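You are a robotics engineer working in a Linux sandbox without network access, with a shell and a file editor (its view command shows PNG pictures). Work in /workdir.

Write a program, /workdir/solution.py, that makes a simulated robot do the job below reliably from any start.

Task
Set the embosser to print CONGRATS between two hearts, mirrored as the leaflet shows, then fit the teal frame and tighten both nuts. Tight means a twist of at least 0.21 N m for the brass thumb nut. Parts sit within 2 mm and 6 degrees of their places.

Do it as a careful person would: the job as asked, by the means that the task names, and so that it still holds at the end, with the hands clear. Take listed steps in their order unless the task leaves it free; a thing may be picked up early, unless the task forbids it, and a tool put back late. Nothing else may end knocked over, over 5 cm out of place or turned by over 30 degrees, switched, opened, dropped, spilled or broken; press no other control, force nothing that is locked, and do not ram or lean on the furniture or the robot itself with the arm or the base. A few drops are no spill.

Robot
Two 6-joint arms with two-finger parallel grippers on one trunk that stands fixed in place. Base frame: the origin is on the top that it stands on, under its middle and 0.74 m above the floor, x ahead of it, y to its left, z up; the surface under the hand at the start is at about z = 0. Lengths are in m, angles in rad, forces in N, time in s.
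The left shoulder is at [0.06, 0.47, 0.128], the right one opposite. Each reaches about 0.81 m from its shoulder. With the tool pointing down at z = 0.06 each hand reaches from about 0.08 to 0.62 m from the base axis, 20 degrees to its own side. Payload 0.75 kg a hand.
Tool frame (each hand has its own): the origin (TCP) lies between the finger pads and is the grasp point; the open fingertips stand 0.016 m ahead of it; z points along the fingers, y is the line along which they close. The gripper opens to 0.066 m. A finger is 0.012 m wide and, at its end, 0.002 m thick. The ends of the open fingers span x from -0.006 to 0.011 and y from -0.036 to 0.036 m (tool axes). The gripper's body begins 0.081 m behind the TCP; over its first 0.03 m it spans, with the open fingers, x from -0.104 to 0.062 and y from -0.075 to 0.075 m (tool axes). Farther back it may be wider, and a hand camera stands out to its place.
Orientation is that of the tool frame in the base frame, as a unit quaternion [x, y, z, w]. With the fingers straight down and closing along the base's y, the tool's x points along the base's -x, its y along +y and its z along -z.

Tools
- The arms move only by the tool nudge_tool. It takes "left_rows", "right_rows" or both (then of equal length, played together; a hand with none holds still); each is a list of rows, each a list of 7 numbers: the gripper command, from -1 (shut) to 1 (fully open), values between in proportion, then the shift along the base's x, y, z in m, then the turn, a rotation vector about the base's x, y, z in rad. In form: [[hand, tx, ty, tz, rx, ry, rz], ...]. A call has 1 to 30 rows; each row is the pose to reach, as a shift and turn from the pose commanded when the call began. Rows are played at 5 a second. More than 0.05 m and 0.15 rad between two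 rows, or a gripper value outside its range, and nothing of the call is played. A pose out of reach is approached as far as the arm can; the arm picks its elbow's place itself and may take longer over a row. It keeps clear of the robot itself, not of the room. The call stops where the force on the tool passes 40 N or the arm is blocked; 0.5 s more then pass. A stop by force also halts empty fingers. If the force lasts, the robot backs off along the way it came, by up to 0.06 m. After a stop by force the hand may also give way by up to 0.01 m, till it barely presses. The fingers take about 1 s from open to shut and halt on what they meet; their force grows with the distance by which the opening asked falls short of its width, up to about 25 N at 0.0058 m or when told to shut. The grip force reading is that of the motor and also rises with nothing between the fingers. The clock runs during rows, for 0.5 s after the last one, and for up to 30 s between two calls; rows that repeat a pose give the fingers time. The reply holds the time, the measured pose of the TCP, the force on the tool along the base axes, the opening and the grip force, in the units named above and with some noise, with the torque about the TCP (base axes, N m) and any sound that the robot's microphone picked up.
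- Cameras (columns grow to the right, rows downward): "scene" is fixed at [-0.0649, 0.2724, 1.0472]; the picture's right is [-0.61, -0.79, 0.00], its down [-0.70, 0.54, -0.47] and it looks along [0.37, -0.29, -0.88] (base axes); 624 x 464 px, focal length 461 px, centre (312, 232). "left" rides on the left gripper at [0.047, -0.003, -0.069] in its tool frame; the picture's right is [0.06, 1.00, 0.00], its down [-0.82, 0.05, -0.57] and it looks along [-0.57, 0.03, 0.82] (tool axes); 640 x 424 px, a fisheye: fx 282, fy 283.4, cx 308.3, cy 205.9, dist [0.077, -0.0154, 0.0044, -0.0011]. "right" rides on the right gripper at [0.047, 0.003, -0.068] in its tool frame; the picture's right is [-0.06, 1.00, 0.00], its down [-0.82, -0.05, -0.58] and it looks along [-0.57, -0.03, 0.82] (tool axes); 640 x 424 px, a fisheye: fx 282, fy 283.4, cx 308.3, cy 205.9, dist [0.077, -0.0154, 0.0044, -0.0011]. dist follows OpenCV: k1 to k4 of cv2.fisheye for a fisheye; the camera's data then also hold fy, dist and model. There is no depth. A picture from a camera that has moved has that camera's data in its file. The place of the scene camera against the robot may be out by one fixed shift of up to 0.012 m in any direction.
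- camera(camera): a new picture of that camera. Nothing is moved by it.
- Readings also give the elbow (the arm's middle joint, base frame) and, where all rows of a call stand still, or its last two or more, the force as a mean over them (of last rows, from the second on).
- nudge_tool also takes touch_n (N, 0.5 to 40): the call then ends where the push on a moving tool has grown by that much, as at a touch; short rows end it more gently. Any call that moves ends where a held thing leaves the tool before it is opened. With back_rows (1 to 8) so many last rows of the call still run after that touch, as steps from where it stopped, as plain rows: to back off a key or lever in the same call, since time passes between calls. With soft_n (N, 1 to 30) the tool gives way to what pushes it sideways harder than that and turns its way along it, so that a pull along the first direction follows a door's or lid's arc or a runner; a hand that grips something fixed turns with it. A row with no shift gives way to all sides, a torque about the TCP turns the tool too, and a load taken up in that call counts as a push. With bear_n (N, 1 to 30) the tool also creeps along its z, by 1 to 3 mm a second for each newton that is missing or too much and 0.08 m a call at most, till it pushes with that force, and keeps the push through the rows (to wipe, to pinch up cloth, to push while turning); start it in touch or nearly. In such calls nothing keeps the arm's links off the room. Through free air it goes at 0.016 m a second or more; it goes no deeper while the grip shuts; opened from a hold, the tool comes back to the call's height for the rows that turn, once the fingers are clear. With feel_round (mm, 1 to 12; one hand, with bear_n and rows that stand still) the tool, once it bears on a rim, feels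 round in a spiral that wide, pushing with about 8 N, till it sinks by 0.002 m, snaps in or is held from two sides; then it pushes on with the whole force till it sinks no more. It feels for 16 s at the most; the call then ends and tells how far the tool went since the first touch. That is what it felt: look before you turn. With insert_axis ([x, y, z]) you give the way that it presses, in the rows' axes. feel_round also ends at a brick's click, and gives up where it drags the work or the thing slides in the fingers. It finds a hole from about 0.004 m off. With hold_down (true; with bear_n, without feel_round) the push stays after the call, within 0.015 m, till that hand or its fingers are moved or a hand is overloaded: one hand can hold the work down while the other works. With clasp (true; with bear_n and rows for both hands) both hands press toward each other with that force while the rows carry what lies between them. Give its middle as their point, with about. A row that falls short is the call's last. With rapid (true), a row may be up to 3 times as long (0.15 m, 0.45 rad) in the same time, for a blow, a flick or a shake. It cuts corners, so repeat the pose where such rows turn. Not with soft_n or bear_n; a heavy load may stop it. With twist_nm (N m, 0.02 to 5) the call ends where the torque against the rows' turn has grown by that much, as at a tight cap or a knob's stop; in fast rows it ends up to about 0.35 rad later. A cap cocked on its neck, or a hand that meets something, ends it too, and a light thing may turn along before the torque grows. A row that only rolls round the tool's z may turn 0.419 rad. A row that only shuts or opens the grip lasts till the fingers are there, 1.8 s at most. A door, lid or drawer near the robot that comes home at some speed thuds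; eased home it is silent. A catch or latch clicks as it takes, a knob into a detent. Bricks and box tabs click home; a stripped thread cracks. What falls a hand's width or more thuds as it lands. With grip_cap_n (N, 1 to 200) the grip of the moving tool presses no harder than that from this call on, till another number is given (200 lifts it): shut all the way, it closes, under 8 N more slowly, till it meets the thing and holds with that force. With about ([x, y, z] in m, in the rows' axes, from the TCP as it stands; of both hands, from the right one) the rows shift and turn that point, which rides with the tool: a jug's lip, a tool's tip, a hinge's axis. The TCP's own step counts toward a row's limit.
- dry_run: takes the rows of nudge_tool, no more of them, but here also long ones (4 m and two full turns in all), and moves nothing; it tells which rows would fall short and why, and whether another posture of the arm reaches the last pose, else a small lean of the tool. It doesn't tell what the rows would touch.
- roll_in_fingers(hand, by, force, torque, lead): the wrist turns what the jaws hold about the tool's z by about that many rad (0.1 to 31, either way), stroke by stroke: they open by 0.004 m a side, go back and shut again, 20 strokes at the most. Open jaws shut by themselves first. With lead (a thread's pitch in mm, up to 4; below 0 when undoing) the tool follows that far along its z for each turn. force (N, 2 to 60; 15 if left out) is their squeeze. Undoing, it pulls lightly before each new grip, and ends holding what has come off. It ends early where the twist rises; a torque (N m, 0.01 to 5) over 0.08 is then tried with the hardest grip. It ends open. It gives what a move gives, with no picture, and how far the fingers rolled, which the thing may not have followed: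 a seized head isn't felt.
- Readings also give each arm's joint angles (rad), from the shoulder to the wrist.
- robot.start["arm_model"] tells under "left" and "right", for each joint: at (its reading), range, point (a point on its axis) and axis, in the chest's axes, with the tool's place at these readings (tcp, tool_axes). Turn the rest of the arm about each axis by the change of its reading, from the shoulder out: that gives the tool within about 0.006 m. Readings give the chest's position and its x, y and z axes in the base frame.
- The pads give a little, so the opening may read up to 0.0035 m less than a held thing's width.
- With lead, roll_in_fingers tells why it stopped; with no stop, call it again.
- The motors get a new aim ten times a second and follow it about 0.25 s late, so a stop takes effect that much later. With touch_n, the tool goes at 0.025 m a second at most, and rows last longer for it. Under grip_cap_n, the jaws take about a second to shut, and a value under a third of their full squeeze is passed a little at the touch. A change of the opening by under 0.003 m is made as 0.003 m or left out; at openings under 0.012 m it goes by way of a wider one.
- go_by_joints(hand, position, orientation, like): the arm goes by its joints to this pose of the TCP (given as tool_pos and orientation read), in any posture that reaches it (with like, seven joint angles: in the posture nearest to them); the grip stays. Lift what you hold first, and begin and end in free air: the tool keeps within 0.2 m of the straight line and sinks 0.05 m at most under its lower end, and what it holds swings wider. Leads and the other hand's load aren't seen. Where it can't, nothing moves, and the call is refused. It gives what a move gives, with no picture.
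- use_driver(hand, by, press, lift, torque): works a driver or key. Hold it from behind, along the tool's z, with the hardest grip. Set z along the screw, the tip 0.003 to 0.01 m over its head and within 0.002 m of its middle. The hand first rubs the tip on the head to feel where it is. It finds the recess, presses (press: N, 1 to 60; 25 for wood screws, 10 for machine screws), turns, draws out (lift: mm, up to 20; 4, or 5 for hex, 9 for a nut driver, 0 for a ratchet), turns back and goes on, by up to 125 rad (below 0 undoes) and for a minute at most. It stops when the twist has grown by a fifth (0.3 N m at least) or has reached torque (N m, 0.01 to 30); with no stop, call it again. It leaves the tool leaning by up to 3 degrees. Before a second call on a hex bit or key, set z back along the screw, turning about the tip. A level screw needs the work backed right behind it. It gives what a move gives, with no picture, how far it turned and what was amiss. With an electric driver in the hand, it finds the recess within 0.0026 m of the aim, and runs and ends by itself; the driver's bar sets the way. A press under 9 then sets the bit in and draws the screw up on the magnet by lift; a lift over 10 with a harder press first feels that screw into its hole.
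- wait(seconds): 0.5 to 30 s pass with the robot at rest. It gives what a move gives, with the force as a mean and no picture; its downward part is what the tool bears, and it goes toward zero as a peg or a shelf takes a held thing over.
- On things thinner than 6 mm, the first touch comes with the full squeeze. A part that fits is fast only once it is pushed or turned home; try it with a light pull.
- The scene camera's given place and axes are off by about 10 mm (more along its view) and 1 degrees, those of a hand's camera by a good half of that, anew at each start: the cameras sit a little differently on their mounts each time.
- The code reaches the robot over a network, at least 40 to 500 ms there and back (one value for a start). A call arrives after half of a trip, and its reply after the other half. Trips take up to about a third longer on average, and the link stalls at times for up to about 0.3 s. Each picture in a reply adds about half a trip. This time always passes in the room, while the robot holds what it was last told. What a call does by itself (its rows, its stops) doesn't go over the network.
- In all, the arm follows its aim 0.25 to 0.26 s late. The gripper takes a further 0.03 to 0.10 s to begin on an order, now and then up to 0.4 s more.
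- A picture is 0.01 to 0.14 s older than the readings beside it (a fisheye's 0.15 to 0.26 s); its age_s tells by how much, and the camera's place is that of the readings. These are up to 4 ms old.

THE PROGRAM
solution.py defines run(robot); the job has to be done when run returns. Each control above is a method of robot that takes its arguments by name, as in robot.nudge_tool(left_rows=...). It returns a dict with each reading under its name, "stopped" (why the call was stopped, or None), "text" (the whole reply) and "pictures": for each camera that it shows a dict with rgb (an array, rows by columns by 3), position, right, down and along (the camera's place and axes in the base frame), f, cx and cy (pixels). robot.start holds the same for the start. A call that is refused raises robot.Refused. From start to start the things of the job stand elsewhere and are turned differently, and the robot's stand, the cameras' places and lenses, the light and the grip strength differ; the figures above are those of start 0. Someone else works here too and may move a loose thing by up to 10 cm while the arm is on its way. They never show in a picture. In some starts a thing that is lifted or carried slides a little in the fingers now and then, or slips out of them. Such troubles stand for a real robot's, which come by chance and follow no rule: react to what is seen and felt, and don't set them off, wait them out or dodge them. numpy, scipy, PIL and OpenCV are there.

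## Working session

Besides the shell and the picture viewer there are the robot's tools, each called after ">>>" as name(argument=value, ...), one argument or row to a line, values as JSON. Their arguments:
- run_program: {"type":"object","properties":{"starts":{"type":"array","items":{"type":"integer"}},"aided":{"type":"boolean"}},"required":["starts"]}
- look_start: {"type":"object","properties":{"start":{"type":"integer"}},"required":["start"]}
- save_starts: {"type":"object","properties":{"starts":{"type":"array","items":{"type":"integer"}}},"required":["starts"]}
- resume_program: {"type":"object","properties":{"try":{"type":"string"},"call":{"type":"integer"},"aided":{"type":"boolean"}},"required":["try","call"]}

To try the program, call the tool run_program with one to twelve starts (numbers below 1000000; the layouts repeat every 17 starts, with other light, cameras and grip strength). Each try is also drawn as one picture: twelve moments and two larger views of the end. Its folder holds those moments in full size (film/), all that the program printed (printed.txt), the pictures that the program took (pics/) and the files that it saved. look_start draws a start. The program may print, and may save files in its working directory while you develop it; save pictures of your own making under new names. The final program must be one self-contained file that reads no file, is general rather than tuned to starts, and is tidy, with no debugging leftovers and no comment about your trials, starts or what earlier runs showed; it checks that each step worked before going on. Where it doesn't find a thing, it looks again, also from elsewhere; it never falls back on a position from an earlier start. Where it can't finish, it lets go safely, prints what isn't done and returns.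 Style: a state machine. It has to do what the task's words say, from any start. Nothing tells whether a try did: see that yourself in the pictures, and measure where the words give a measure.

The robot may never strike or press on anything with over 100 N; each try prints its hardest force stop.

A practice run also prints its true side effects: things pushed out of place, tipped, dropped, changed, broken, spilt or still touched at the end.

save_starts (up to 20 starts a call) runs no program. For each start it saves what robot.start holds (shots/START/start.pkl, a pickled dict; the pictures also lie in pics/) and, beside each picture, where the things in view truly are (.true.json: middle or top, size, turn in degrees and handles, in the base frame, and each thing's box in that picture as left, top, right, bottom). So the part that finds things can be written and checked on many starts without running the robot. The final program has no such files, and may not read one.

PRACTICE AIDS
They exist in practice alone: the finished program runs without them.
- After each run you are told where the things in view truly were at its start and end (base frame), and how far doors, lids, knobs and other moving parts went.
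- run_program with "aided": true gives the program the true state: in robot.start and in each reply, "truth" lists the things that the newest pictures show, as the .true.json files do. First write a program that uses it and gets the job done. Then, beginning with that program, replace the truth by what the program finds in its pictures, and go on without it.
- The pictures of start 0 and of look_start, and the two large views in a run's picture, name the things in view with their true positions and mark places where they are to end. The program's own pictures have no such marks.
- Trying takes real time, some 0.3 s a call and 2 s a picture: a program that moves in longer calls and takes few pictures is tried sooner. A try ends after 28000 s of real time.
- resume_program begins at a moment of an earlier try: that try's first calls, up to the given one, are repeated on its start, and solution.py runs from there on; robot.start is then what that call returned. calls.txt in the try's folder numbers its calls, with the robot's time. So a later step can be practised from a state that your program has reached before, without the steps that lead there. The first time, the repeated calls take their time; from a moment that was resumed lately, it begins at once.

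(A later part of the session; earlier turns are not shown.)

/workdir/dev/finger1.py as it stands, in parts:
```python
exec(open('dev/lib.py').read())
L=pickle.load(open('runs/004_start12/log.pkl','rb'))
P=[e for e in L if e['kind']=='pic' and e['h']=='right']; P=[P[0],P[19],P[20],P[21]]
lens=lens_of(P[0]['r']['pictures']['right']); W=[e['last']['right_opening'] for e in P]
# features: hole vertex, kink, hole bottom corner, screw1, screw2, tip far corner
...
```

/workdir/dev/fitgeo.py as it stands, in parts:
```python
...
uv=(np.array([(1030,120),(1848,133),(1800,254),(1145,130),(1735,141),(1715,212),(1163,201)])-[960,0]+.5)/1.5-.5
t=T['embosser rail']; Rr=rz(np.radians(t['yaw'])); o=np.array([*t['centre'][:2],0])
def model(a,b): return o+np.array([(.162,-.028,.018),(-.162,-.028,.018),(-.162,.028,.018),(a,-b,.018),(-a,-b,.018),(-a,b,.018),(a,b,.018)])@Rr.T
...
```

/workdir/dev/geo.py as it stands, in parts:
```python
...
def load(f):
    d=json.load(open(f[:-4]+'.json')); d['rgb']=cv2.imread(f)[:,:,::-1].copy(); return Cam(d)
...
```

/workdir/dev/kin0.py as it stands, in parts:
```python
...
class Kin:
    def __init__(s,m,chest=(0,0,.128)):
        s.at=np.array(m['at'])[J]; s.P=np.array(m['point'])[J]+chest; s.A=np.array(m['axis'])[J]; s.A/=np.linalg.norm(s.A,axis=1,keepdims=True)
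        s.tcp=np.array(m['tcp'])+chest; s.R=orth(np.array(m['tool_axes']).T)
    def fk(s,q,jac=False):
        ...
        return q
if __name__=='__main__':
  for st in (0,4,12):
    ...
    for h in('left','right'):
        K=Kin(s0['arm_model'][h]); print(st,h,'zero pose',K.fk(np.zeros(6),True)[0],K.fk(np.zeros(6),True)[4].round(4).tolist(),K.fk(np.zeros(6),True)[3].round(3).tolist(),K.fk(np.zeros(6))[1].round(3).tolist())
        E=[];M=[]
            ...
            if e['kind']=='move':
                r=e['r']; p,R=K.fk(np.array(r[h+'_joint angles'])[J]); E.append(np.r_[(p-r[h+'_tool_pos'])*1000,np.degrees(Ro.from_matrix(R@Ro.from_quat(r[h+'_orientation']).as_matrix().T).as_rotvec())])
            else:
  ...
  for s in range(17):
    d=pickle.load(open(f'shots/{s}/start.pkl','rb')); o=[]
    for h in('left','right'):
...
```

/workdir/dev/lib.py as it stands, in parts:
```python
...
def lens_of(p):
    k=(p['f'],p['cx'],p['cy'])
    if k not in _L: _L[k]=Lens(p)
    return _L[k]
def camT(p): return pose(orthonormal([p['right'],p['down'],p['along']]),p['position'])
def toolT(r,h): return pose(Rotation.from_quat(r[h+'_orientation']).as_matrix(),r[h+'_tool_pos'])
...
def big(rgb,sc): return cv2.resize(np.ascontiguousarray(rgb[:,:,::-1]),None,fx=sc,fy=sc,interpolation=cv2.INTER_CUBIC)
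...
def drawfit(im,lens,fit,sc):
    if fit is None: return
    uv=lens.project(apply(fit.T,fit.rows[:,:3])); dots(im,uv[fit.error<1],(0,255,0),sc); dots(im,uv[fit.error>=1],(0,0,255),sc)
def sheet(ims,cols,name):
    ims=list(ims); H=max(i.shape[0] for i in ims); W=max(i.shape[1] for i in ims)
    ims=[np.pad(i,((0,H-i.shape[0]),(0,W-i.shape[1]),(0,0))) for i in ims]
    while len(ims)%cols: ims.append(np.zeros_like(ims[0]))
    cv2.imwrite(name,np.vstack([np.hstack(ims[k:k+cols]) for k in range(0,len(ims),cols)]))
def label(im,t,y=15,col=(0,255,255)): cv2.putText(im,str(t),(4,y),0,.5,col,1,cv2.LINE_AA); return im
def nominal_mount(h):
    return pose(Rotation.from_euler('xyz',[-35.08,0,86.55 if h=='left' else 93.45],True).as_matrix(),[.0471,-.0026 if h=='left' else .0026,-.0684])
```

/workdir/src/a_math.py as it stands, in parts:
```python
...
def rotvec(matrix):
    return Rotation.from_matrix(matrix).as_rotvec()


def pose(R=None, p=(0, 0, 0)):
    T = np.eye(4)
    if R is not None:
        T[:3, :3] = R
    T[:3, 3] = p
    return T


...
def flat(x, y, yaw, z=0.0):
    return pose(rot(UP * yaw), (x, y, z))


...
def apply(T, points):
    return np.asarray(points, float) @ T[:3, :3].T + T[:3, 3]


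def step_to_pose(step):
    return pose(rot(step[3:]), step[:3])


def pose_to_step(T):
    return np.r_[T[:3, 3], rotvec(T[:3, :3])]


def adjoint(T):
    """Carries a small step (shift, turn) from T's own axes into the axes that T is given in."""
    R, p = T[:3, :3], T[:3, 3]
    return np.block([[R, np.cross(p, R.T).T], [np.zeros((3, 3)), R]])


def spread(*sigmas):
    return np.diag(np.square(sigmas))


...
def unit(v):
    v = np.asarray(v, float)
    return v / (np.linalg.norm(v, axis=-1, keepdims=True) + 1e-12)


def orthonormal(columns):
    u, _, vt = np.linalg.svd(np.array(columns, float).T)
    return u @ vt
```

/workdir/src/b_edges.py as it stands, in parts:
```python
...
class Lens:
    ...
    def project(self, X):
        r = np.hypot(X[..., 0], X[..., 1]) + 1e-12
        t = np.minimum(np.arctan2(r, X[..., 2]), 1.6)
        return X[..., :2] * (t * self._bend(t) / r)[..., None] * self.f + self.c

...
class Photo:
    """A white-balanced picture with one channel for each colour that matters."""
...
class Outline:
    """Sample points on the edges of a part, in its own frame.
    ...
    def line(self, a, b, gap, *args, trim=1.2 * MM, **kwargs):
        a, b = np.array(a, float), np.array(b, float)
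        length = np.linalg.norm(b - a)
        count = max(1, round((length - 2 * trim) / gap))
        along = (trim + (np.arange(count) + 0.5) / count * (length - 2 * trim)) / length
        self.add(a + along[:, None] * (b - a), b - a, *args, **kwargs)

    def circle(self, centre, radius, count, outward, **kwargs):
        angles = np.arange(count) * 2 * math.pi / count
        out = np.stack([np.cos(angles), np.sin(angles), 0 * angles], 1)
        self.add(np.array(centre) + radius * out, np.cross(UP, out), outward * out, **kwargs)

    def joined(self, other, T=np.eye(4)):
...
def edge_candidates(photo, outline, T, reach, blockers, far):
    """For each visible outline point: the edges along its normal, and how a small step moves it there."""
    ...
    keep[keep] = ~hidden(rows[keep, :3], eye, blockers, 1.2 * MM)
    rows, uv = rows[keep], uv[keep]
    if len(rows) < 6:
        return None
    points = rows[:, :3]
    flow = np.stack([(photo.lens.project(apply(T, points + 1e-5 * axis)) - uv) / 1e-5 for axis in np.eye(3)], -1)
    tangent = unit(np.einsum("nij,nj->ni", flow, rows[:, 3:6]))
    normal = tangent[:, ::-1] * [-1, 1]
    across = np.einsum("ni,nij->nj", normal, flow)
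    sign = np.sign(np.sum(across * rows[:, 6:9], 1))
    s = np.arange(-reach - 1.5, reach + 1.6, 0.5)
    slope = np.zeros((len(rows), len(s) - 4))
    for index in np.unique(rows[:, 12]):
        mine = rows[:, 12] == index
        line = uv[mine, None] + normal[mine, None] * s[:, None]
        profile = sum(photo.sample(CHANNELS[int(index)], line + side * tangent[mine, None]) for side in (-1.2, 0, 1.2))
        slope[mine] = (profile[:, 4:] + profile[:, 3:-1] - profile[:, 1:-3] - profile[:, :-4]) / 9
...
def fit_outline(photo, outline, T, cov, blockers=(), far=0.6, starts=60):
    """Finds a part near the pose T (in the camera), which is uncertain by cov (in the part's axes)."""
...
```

View /workdir/dev/a.png

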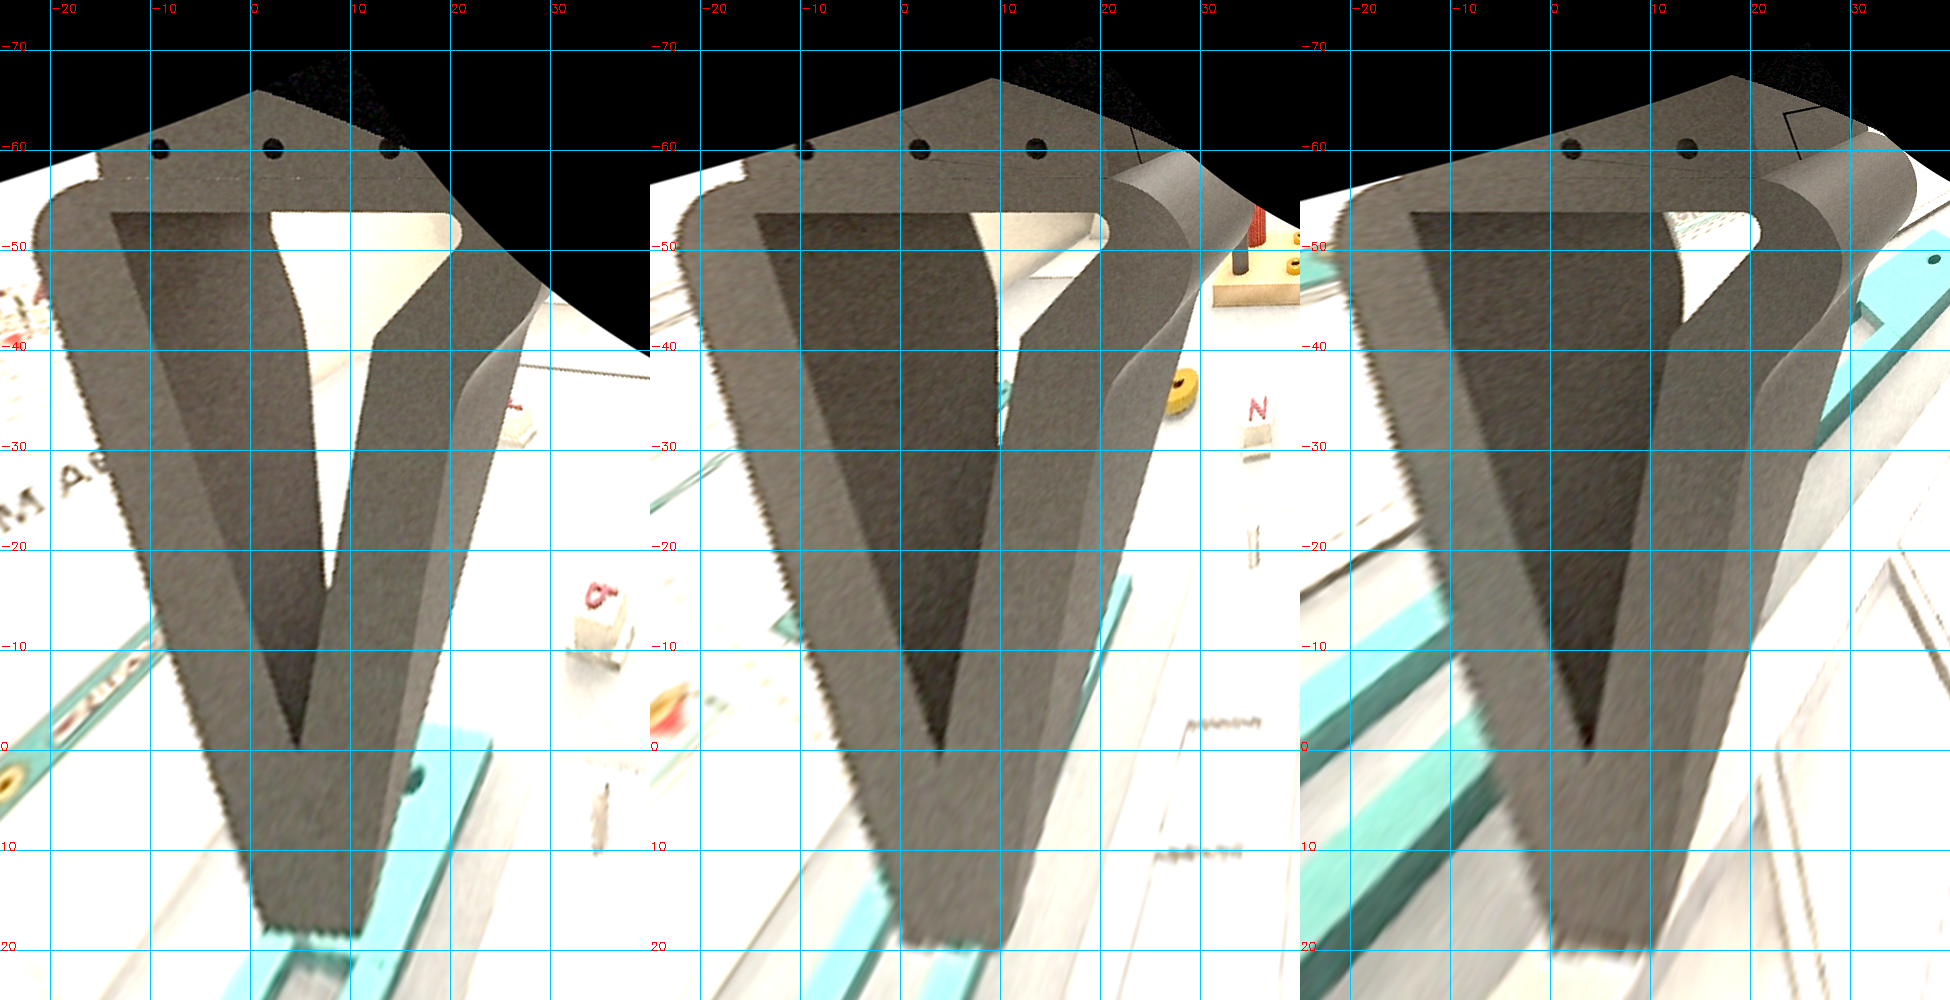

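```bash
cd /workdir; cat > dev/finger2.py <<'E'
exec(open('dev/lib.py').read())
def py(x,z): return .038*x-.095*z+2.0
# lines: a, b (x,z,dy), rising
LN=[((-.5,14,py(-.5,14)),(-19.5,-43,py(-19.5,-43)),(-1,0,0)),
    ((1.5,18.5,py(1,18)),(10,18.5,py(10,18)),(0,0,1)),
    ((10.2,-29,py(10,-29)),(12.2,-40.5,py(12,-40)),(-1,0,0)),
    ((13,-42.3,py(13,-42)),(19.5,-49,py(19,-49)),(-1,0,-.3)),
    ((19,-53.8,py(19,-54)),(12,-53.8,py(12,-54)),(0,0,1)),
    ((11,17,2.),(19.5,-30,19.),(1,0,0))]
X0=np.array([[l[0],l[1]] for l in LN])*MM
NS=[24,6,6,6,5,24]
def build(X,w):
    o=Outline()
    for s in(-1,1):
        for i,((a,b),l) in enumerate(zip(X,LN)):
            a=np.array([a[0],s*(w/2+a[2]),a[1]]); b=np.array([b[0],s*(w/2+b[2]),b[1]]); t=np.linspace(0,1,NS[i])
            o.add(a+t[:,None]*(b-a),b-a,l[2],tag=i)
    return o
items=[]
for s in range(17):
    d=pickle.load(open(f'shots/{s}/start.pkl','rb'))
    for h in('left','right'): items.append(((s,h),d['pictures'][h],d[h+'_opening']))
for s in(0,4,12):
    L=pickle.load(open(f'runs/004_start{s}/log.pkl','rb')); P=[e for e in L if e['kind']=='pic' and e['h']=='right']
    for e in P[19:23]: items.append(((s,'right'),e['r']['pictures']['right'],e['last']['right_opening']))
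PH=[Photo(p['rgb'],lens_of(p)) for k,p,w in items]
keys=sorted({k for k,_,_ in items}); X=X0.copy()
T={}
for (k,p,w),ph in zip(items[:34],PH):
    M=nominal_mount(k[1]); A=adjoint(M); cov=A@spread(.004,.004,.006,.01,.01,.01)@A.T
    t=inv(M)
    for it in range(3):
        f=fit_outline(ph,build(X,w),t,cov*[1,.3,.05][it],starts=200); t=f.T
    T[k]=t; print(k,round(f.share,2),end='; ')
print()
for it,reach in enumerate([6,4,3,2,2]):
    obs=[]
    for (k,p,w),ph in zip(items,PH):
        o=build(X,w); o.rows[:,13]=np.arange(len(o.rows)); rows,J,place,wt=edge_candidates(ph,o,T[k],reach,(),1)
        idx=rows[:,13].astype(int); ok=place[:,0]<100
        dP=np.stack([(build(X+1e-5*e.reshape(X.shape),w).rows[idx,:3]-rows[:,:3])/1e-5 for e in np.eye(X.size)],-1)
        obs.append((k,np.einsum('ni,nij->nj',J[ok,:3],dP[ok]),J[ok],place[ok,0],o.rows[idx[ok]]))
    n=X.size; A=[];b=[]
    for k,Jx,Jt,pl,_ in obs:
        a=np.zeros((len(pl),n+6*len(keys))); a[:,:n]=Jx; i=n+6*keys.index(k); a[:,i:i+6]=Jt; A.append(a); b.append(pl)
    A=np.vstack(A); b=np.concatenate(b); x=np.zeros(A.shape[1])
    Pm=np.zeros((A.shape[1],)*2); g=np.zeros(A.shape[1]); Pm[:n,:n]=np.eye(n)/.01**2; g[:n]=-(X-X0).ravel()/.01**2
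    for j,k in enumerate(keys):
        M=nominal_mount(k[1]); Ad=adjoint(M); pr=np.linalg.inv(Ad@spread(.004,.004,.006,.01,.01,.01)@Ad.T); i=n+6*j
        Pm[i:i+6,i:i+6]=pr; g[i:i+6]=-pr@pose_to_step(M@T[k])
    for _ in range(8):
        w=1/(1+((b-A@x)/(reach/5))**2)/.25; x=np.linalg.solve(A.T@(A*w[:,None])+Pm,A.T@(w*b)+g)
    X=X+x[:n].reshape(X.shape)
    for j,k in enumerate(keys): T[k]=T[k]@step_to_pose(x[n+6*j:][:6])
    print(np.median(abs(b-A@x)),np.mean(abs(b-A@x)<1))
print((X*1000).round(2).tolist())
E=np.array([pose_to_step(inv(nominal_mount(k[1]))@inv(T[k])) for k in keys])*([1000]*3+[1/DEG]*3)
for k,e in zip(keys,E): print(k,e.round(2))
print(E.mean(0),E.std(0))
ims=[]
for i in [0,3,9,15,17,21,34,37,45]:
    k,p,w=items[i]; im=big(p['rgb'],1); f=fit_outline(PH[i],build(X,w),T[k],spread(*[1e-5]*6)); drawfit(im,lens_of(p),f,1); ims.append(label(im,(k,round(f.share,2))))
sheet(ims,3,'dev/a.png'); pickle.dump((X,T),open('dev/finger.pkl','wb'))
E
time python3 dev/finger2.py
```

```text
(0, 'left') 0.7; (0, 'right') 0.73; (1, 'left') 0.72; (1, 'right') 0.73; (2, 'left') 0.71; (2, 'right') 0.7; (3, 'left') 0.71; (3, 'right') 0.73; (4, 'left') 0.73; (4, 'right') 0.73; (5, 'left') 0.75; (5, 'right') 0.7; (6, 'left') 0.7; (6, 'right') 0.72; (7, 'left') 0.72; (7, 'right') 0.73; (8, 'left') 0.68; (8, 'right') 0.71; (9, 'left') 0.7; (9, 'right') 0.77; (10, 'left') 0.68; (10, 'right') 0.72; (11, 'left') 0.72; (11, 'right') 0.76; (12, 'left') 0.72; (12, 'right') 0.71; (13, 'left') 0.75; (13, 'right') 0.77; (14, 'left') 0.75; (14, 'right') 0.72; (15, 'left') 0.77; (15, 'right') 0.75; (16, 'left') 0.72; (16, 'right') 0.75; 
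0.2038012983188429 0.8986991869918699
0.17688092370342304 0.9564869620860662
0.16921516804328993 0.968563598258907
0.15954813245797458 0.9765853658536585
0.1591634795890082 0.977878985035784
[[[-0.51, 13.95, 0.13], [-21.03, -42.39, 5.84]], [[1.53, 15.74, -0.04], [10.03, 15.83, 0.04]], [[8.45, -29.3, 5.52], [10.65, -40.76, 6.65]], [[11.7, -43.5, 6.82], [18.15, -50.28, 7.37]], [[19.07, -55.6, 7.68], [12.1, -55.85, 7.16]], [[9.52, 16.62, 1.81], [18.64, -28.94, 21.81]]]
(0, 'left') [ 1.51 -0.88  0.68  0.01 -0.22 -0.63]
(0, 'right') [ 0.26 -1.97  4.15 -0.27  0.74 -0.15]
(1, 'left') [-2.05  5.23  2.46 -0.07 -0.45 -0.29]
(1, 'right') [ 0.98 -2.28  2.56  0.21 -0.5   0.09]
(2, 'left') [-3.47  4.    2.43  0.45  0.01  0.22]
(2, 'right') [ 7.05  2.64  3.77 -0.08  0.37 -0.25]
(3, 'left') [ 5.69  1.26  4.05 -0.47  0.09 -0.26]
(3, 'right') [-3.43 -1.38 -5.61  0.27  0.33  0.32]
(4, 'left') [-1.19 -0.19 -0.17 -0.17 -0.2   0.14]
(4, 'right') [10.03  2.    8.34 -0.37  0.45 -0.07]
(5, 'left') [ 0.62  0.99 -3.13  0.66 -0.58 -0.08]
(5, 'right') [-2.08 -5.18  4.32  0.33 -0.17  0.11]
(6, 'left') [-0.82  1.24  2.28 -0.11 -0.28  0.05]
(6, 'right') [4.05 0.2  8.15 0.4  0.17 0.3 ]
(7, 'left') [ 0.25 -0.81  0.74  0.28 -0.07  0.28]
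(7, 'right') [  0.2   -0.61 -12.96   0.62   0.88   0.36]
(8, 'left') [ 1.97  2.87 -8.4  -0.   -0.25 -0.04]
(8, 'right') [ 3.49  1.6  -7.08  0.91  0.01 -0.06]
(9, 'left') [ 1.51  0.32 11.07 -0.47  0.48  0.02]
(9, 'right') [-4.68 -3.73  0.83 -0.32  0.39  0.23]
(10, 'left') [0.34 2.5  0.39 0.44 0.31 0.38]
(10, 'right') [-1.21  5.54  6.21 -0.26 -0.12  0.47]
(11, 'left') [-0.92 -4.12 -3.79  0.09  0.08  0.69]
(11, 'right') [-2.33 -0.11  3.61  0.15 -0.22 -0.07]
(12, 'left') [-6.06 -5.87 -2.98  0.39 -0.39  0.4 ]
(12, 'right') [ 6.43  0.82 -1.3  -0.66  0.64  0.09]
(13, 'left') [ 1.66  1.18 -0.17 -0.04  0.31  0.22]
(13, 'right') [ 0.86 -3.3  -2.38  0.25  1.    0.04]
(14, 'left') [ 1.44  1.39 -8.24 -0.19 -0.64 -0.3 ]
(14, 'right') [-1.88 -1.92 -1.68 -0.52  0.28  0.45]
(15, 'left') [ -3.62   0.72 -10.07  -0.14   0.09  -0.1 ]
(15, 'right') [ -1.55   2.33 -11.28  -0.17   0.37  -0.26]
(16, 'left') [-1.03 -5.84 -0.12 -0.21 -0.42 -0.08]
(16, 'right') [ 2.26 -1.75 12.39 -0.55 -0.69  0.18]
[ 0.42  -0.091 -0.027  0.011  0.052  0.07 ] [3.38  2.833 5.979 0.374 0.429 0.272]
real	0m13.822s
user	0m18.625s
sys	0m0.826s
```

View /workdir/dev/a.png

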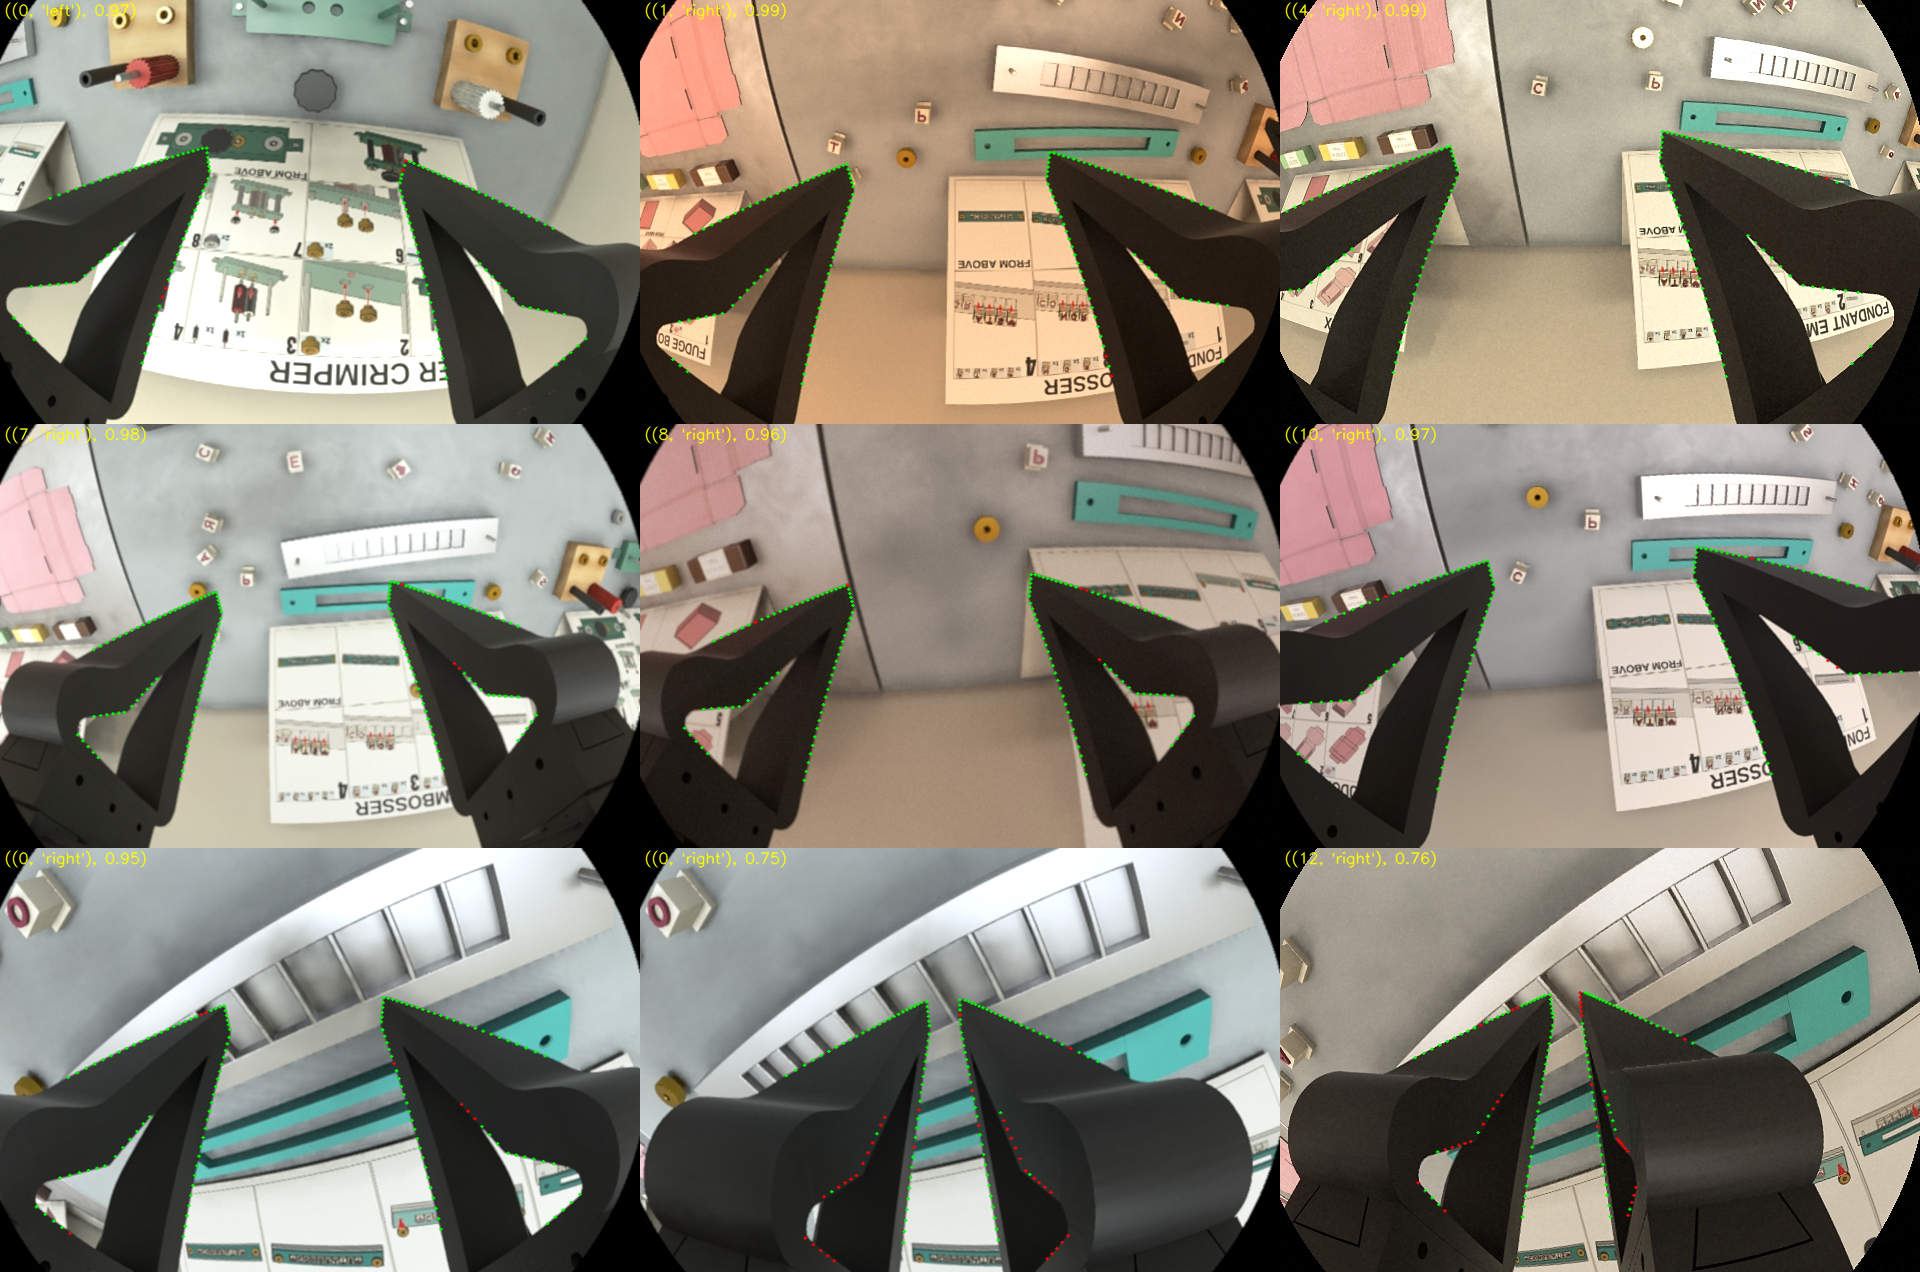

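```bash
cd /workdir; cat > dev/geo2.py <<'E'
exec(open('dev/lib.py').read())
from scipy.linalg import block_diag
class Chain:
    def __init__(s,m):
        J=[0,1,3,4,5,6]; s.at=np.array(m['at'])[J]; s.P=np.array(m['point'])[J]+[0,0,.128]; s.A=unit(np.array(m['axis'])[J])
        s.T=pose(orthonormal(m['tool_axes']),np.array(m['tcp'])+[0,0,.128])
    def fk(s,q):
        T=np.eye(4); ax=[];pt=[]
        for a,p,d in zip(s.A,s.P,q-s.at):
            ax.append(T[:3,:3]@a); pt.append(apply(T,p)); r=rot(a*d); T=T@pose(r,p-r@p)
        T=T@s.T; ax=np.array(ax); pt=np.array(pt); s.ax,s.pt=ax,pt
        return T,np.vstack([np.cross(ax,T[:3,3]-pt).T,ax.T])
    def ik(s,T,q):
        q=np.array(q,float)
        for _ in range(20):
            A,J=s.fk(q); e=np.r_[T[:3,3]-A[:3,3],rotvec(T[:3,:3]@A[:3,:3].T)]; q+=np.linalg.solve(J.T@J+1e-8*np.eye(6),J.T@e)
            if abs(e).max()<1e-7: break
        return q
G=dict(H=20.,pitch=21.,pw=19.6,pl=29.,pd=5.,ox=0.,oy=0.,W=56.,sx=143.,sr=3.,sh=42.,wl=211.,ww=21.,FW=44.,FL=320.,FH=10.,hx=143.,hr=3.6)
def rail(G):
    g={k:v*MM for k,v in G.items()}; H,W=g['H'],g['W']/2; o=Outline()
    for s in(-1,1):
        o.line((-.162,s*W,H),(.162,s*W,H),4*MM,(0,-s,1),UP,tag=0); o.line((s*.162,-W,H),(s*.162,W,H),4*MM,(-s,0,1),UP,tag=0)
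        for k in range(10):
            x=g['ox']+(k-4.5)*g['pitch']; w=g['pw']/2; l=g['pl']/2; y=g['oy']
            for t in np.linspace(-.75,.75,4): o.add([(x+t*w,y+s*l,H)],X_AXIS,(0,s,0),(0,-s,0),tag=1)
            for t in np.linspace(-.8,.8,6): o.add([(x+s*w,y+t*l,H)],Y_AXIS,(s,0,0),(0,0,1),tag=2)
            for t in np.linspace(-.5,.5,2): o.add([(x+t*w,y+s*l,H-g['pd'])],X_AXIS,(0,-s,0),(0,-s,-.3),tag=3); o.add([(x+s*w,y+t*l,H-g['pd'])],Y_AXIS,(-s,0,0),(-s,0,-.3),tag=3)
        o.circle((s*g['sx'],0,g['sh']),g['sr']*.75,10,-1,tag=4)
        for z in np.linspace(H+.003,H+.015,4):
            for t in(-1,1): o.add([(s*g['sx'],t*g['sr'],z)],UP,(0,t,0),(-s,0,-1.*0),tag=5)
    return o
def frame(G):
    g={k:v*MM for k,v in G.items()}; o=Outline(); L,w,h=g['FL']/2,g['FW']/2,g['FH']; a,b=g['wl']/2,g['ww']/2
    def ln(p,q,n,*ar,**k):
        p,q=np.array(p),np.array(q); o.add(p+np.linspace(.05,.95,n)[:,None]*(q-p),q-p,*ar,**k)
    for s in(-1,1):
        for (p,q,n,out) in[((-L,s*w),(L,s*w),50,(0,s,0)),((s*L,-w),(s*L,w),10,(s,0,0)),((-a,s*b),(a,s*b),40,(0,-s,0)),((s*a,-b),(s*a,b),6,(-s,0,0))]:
            out=np.array(out,float)
            ln((*p,h),(*q,h),n,-out,-out,'teal',tag=0); ln((*p,h),(*q,h),n,UP,out-.15*UP,'light',tag=1); ln((*p,0),(*q,0),n//2,UP,out-.15*UP,'teal',tag=2)
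        o.circle((s*g['hx'],0,h),g['hr'],12,1,tag=3)
    return o
XF,TF=pickle.load(open('dev/finger.pkl','rb'))
def finger_mask(lens,M,w):
    m=np.zeros(lens.shape,np.uint8)
    for s in(-1,1):
        for poly in ([(-.5,16,0),(10,16,2),(19,-29,22),(-21,-42,6)],[(19,-29,22),(28,-50,35),(28,-50,8),(21,-37,6),(-21,-42,6),(-23,-58,7),(25,-65,9)]):
            P=np.array([(x*MM,s*(w/2+y*MM),z*MM) for x,z,y in poly]); P=np.vstack([np.linspace(a,b,8) for a in P for b in P])
            cv2.fillConvexPoly(m,cv2.convexHull(lens.project(apply(inv(M),P)).astype(np.int32)),1)
    return cv2.dilate(m,np.ones((9,9)))>0
def views(run,s):
    L=pickle.load(open(f'runs/{run}/log.pkl','rb')); s0=L[0]['r']; V=[]; tr={t['name']:t for t in s0['truth']}
    ch={h:Chain(s0['arm_model'][h]) for h in('left','right')}
    for e in L:
        if e['kind']!='pic': continue
        h=e['h']; p=e['r']['pictures'][h]; lens=lens_of(p); ph=Photo(p['rgb'],lens); M=inv(TF[(s,h)]); ph.clear&=~finger_mask(lens,M,e['last'][h+'_opening'])
        tool=toolT(e['last'],h); tool[:3,:3]=camT(p)[:3,:3]@nominal_mount(h)[:3,:3].T
        q=ch[h].ik(tool,np.array(e['last'][h+'_joint angles'])[[0,1,3,4,5,6]])
        ph.grid=None; del ph.channels['red'],ph.channels['gold']
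        V.append(dict(s=s,h=h,ph=ph,rgb=p['rgb'],M=M,q=q,tool=tool,ch=ch[h],last=e['last'],cam=camT(p)))
    return V,[flat(*tr[n]['centre'][:2],tr[n]['yaw']*DEG) for n in('embosser rail','clamp frame')]
if __name__=='__main__':
    V=[];O={}
    for s in(0,4,12):
        v,o=views(f'004_start{s}',s); V+=v; O[s]=o
    def model(G,s): return rail(G).joined(frame(G),inv(O[s][0])@O[s][1])
    # first pass: wide search, then refit from the per-arm joint-offset model
    for v in V: v['pred']=v['tool']
    for rnd in range(3):
        for v in V:
            T=inv(v['pred']@v['M'])@O[v['s']][0]; A=adjoint(inv(O[v['s']][0])@v['pred']); k=[1,.5,.3][rnd]
            v['fit']=fit_outline(v['ph'],model(G,v['s']),T,A@spread(*[.005*k]*3,*[.04*k]*3)@A.T,far=.3,starts=[400,150,60][rnd])
            v['true']=O[v['s']][0]@inv(v['fit'].T)@inv(v['M']) if v['fit'] else None
        for s in O:
          for h in('left','right'):
            W=[v for v in V if v['s']==s and v['h']==h]; good=[v for v in W if v['fit'] and v['fit'].share>.5 and v['fit'].count>80]
            def f(x): return np.r_[np.concatenate([pose_to_step(inv(v['ch'].fk(v['q']+x)[0])@v['true'])/[.002,.002,.002,.01,.01,.01] for v in good]),x/.04]
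            r=least_squares(f,np.zeros(6),loss='cauchy'); print(rnd,s,h,len(good),len(W),r.x/DEG,np.median(abs(r.fun)),np.round(np.median([v['fit'].share for v in good]),2))
            for v in W: v['pred']=v['ch'].fk(v['q']+r.x)[0]
    keys=list(G)
    for it,reach in enumerate([3,2,2,2]):
        good=[v for v in V if v['fit'] and v['fit'].share>.45 and v['fit'].count>80]; n=len(keys); Hs=np.zeros((n+9,n+9)); gs=np.zeros(n+9); st=[]
        mods={s:model(G,s) for s in O}; dP={s:np.stack([(model({**G,k:G[k]+.01},s).rows[:,:3]-mods[s].rows[:,:3])/.01 for k in keys],-1) for s in O}; nr=len(rail(G).rows)
        for v in good:
            s=v['s']; o=mods[s]; o.rows[:,13]=np.arange(len(o.rows)); rows,J,place,wt=edge_candidates(v['ph'],o,v['fit'].T,reach,(),.22)
            i=rows[:,13].astype(int); j=np.abs(place).argmin(1); b=place[np.arange(len(j)),j]; w=wt[np.arange(len(j)),j]/(1+(b/.7)**2)**2
            Jg=np.zeros((len(b),n+9)); Jg[:,:n]=np.einsum('ni,nij->nj',J[:,:3],dP[s][i]); k=n+3*list(O).index(s); Jg[:,k:k+3]=J[:,[0,1,5]]*(i>=nr)[:,None]*MM
            Htt=J.T@(J*w[:,None])+np.eye(6)*10; Htg=J.T@(Jg*w[:,None]); gt=J.T@(w*b)
            Hs+=Jg.T@(Jg*w[:,None])-Htg.T@np.linalg.solve(Htt,Htg); gs+=Jg.T@(w*b)-Htg.T@np.linalg.solve(Htt,gt)
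        x=np.linalg.solve(Hs+np.eye(n+9)*.5,gs)*1.3; G={k:G[k]+x[i] for i,k in enumerate(keys)}
        for i,s in enumerate(O): d=x[n+3*i:][:3]*MM; O[s][1]=O[s][0]@flat(*d)@inv(O[s][0])@O[s][1]
        print({k:round(float(a),2) for k,a in G.items()})
        mods={s:model(G,s) for s in O}
        for v in V:
            if v['fit']:
                A=adjoint(inv(v['fit'].T)@inv(v['M'])); v['fit']=fit_outline(v['ph'],mods[v['s']],v['fit'].T,A@spread(*[.001]*3,*[.008]*3)@A.T,far=.3,starts=20); v['true']=O[v['s']][0]@inv(v['fit'].T)@inv(v['M'])
    ims=[]
    for i in[0,2,5,7,8,13,15,16,36,44,49,92]:
        v=V[i]; im=big(v['rgb'],1); drawfit(im,v['ph'].lens,v['fit'],1); ims.append(label(im,(i,round(v['fit'].share,2))))
    sheet(ims,3,'dev/a.png')
    pickle.dump((G,O,[{k:(a if k!='fit' else a and dict(T=a.T,info=a.info,share=a.share,count=a.count)) for k,a in v.items() if k not in('ph','rgb','ch')} for v in V]),open('dev/geo2.pkl','wb'))
E
time python3 dev/geo2.py
```

```text
0 0 left 7 8 [-1.621  0.779 -1.596  1.075  3.925 -0.434] 0.33009442479388085 0.79
0 0 right 35 35 [ 0.2    0.698 -1.343 -1.935  1.923 -3.234] 0.1499250215477748 0.83
0 4 left 7 8 [-1.416 -0.759  0.697  3.301  0.664 -0.697] 0.2902942981907737 0.81
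0 4 right 34 35 [ 0.217 -0.205  0.069 -0.668 -0.194 -1.9  ] 0.17863105035858562 0.79
0 12 left 7 8 [ 1.166 -0.119 -0.208 -2.246 -0.74   2.431] 0.23605590201987536 0.8
0 12 right 35 35 [-0.872  0.764 -1.46   0.855  2.287 -6.25 ] 0.12426247772771756 0.79
1 0 left 7 8 [-1.6    0.797 -1.591  1.048  3.852 -0.417] 0.3045915786473792 0.79
1 0 right 35 35 [ 0.2    0.695 -1.334 -1.938  1.913 -3.238] 0.1478759716241366 0.83
1 4 left 7 8 [-1.433 -0.745  0.663  3.337  0.715 -0.716] 0.258794037303411 0.81
1 4 right 34 35 [ 0.219 -0.204  0.07  -0.671 -0.194 -1.896] 0.17364826234103128 0.79
1 12 left 7 8 [ 1.181 -0.114 -0.22  -2.271 -0.725  2.465] 0.22533743703136155 0.8
1 12 right 35 35 [-0.873  0.745 -1.425  0.851  2.252 -6.257] 0.1296784398330682 0.79
2 0 left 7 8 [-1.599  0.794 -1.582  1.046  3.841 -0.419] 0.28747712145908877 0.79
2 0 right 35 35 [ 0.201  0.692 -1.329 -1.938  1.907 -3.237] 0.1564006084448892 0.83
2 4 left 7 8 [-1.433 -0.736  0.639  3.341  0.75  -0.708] 0.19150595612519866 0.81
2 4 right 34 35 [ 0.217 -0.203  0.066 -0.664 -0.186 -1.906] 0.17094165342258105 0.79
2 12 left 7 8 [ 1.182 -0.121 -0.211 -2.272 -0.723  2.473] 0.22379074157968804 0.8
2 12 right 35 35 [-0.87   0.746 -1.426  0.848  2.256 -6.253] 0.12539964587471158 0.79Traceback (most recent call last):
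  File "/workdir/dev/geo2.py", line 85, in <module>
    s=v['s']; o=mods[s]; o.rows[:,13]=np.arange(len(o.rows)); rows,J,place,wt=edge_candidates(v['ph'],o,v['fit'].T,reach,(),.22)
                                                              ^^^^^^^^^^^^^^^
TypeError: cannot unpack non-iterable NoneType object

real	0m41.801s
user	1m6.898s
sys	0m1.410s
```

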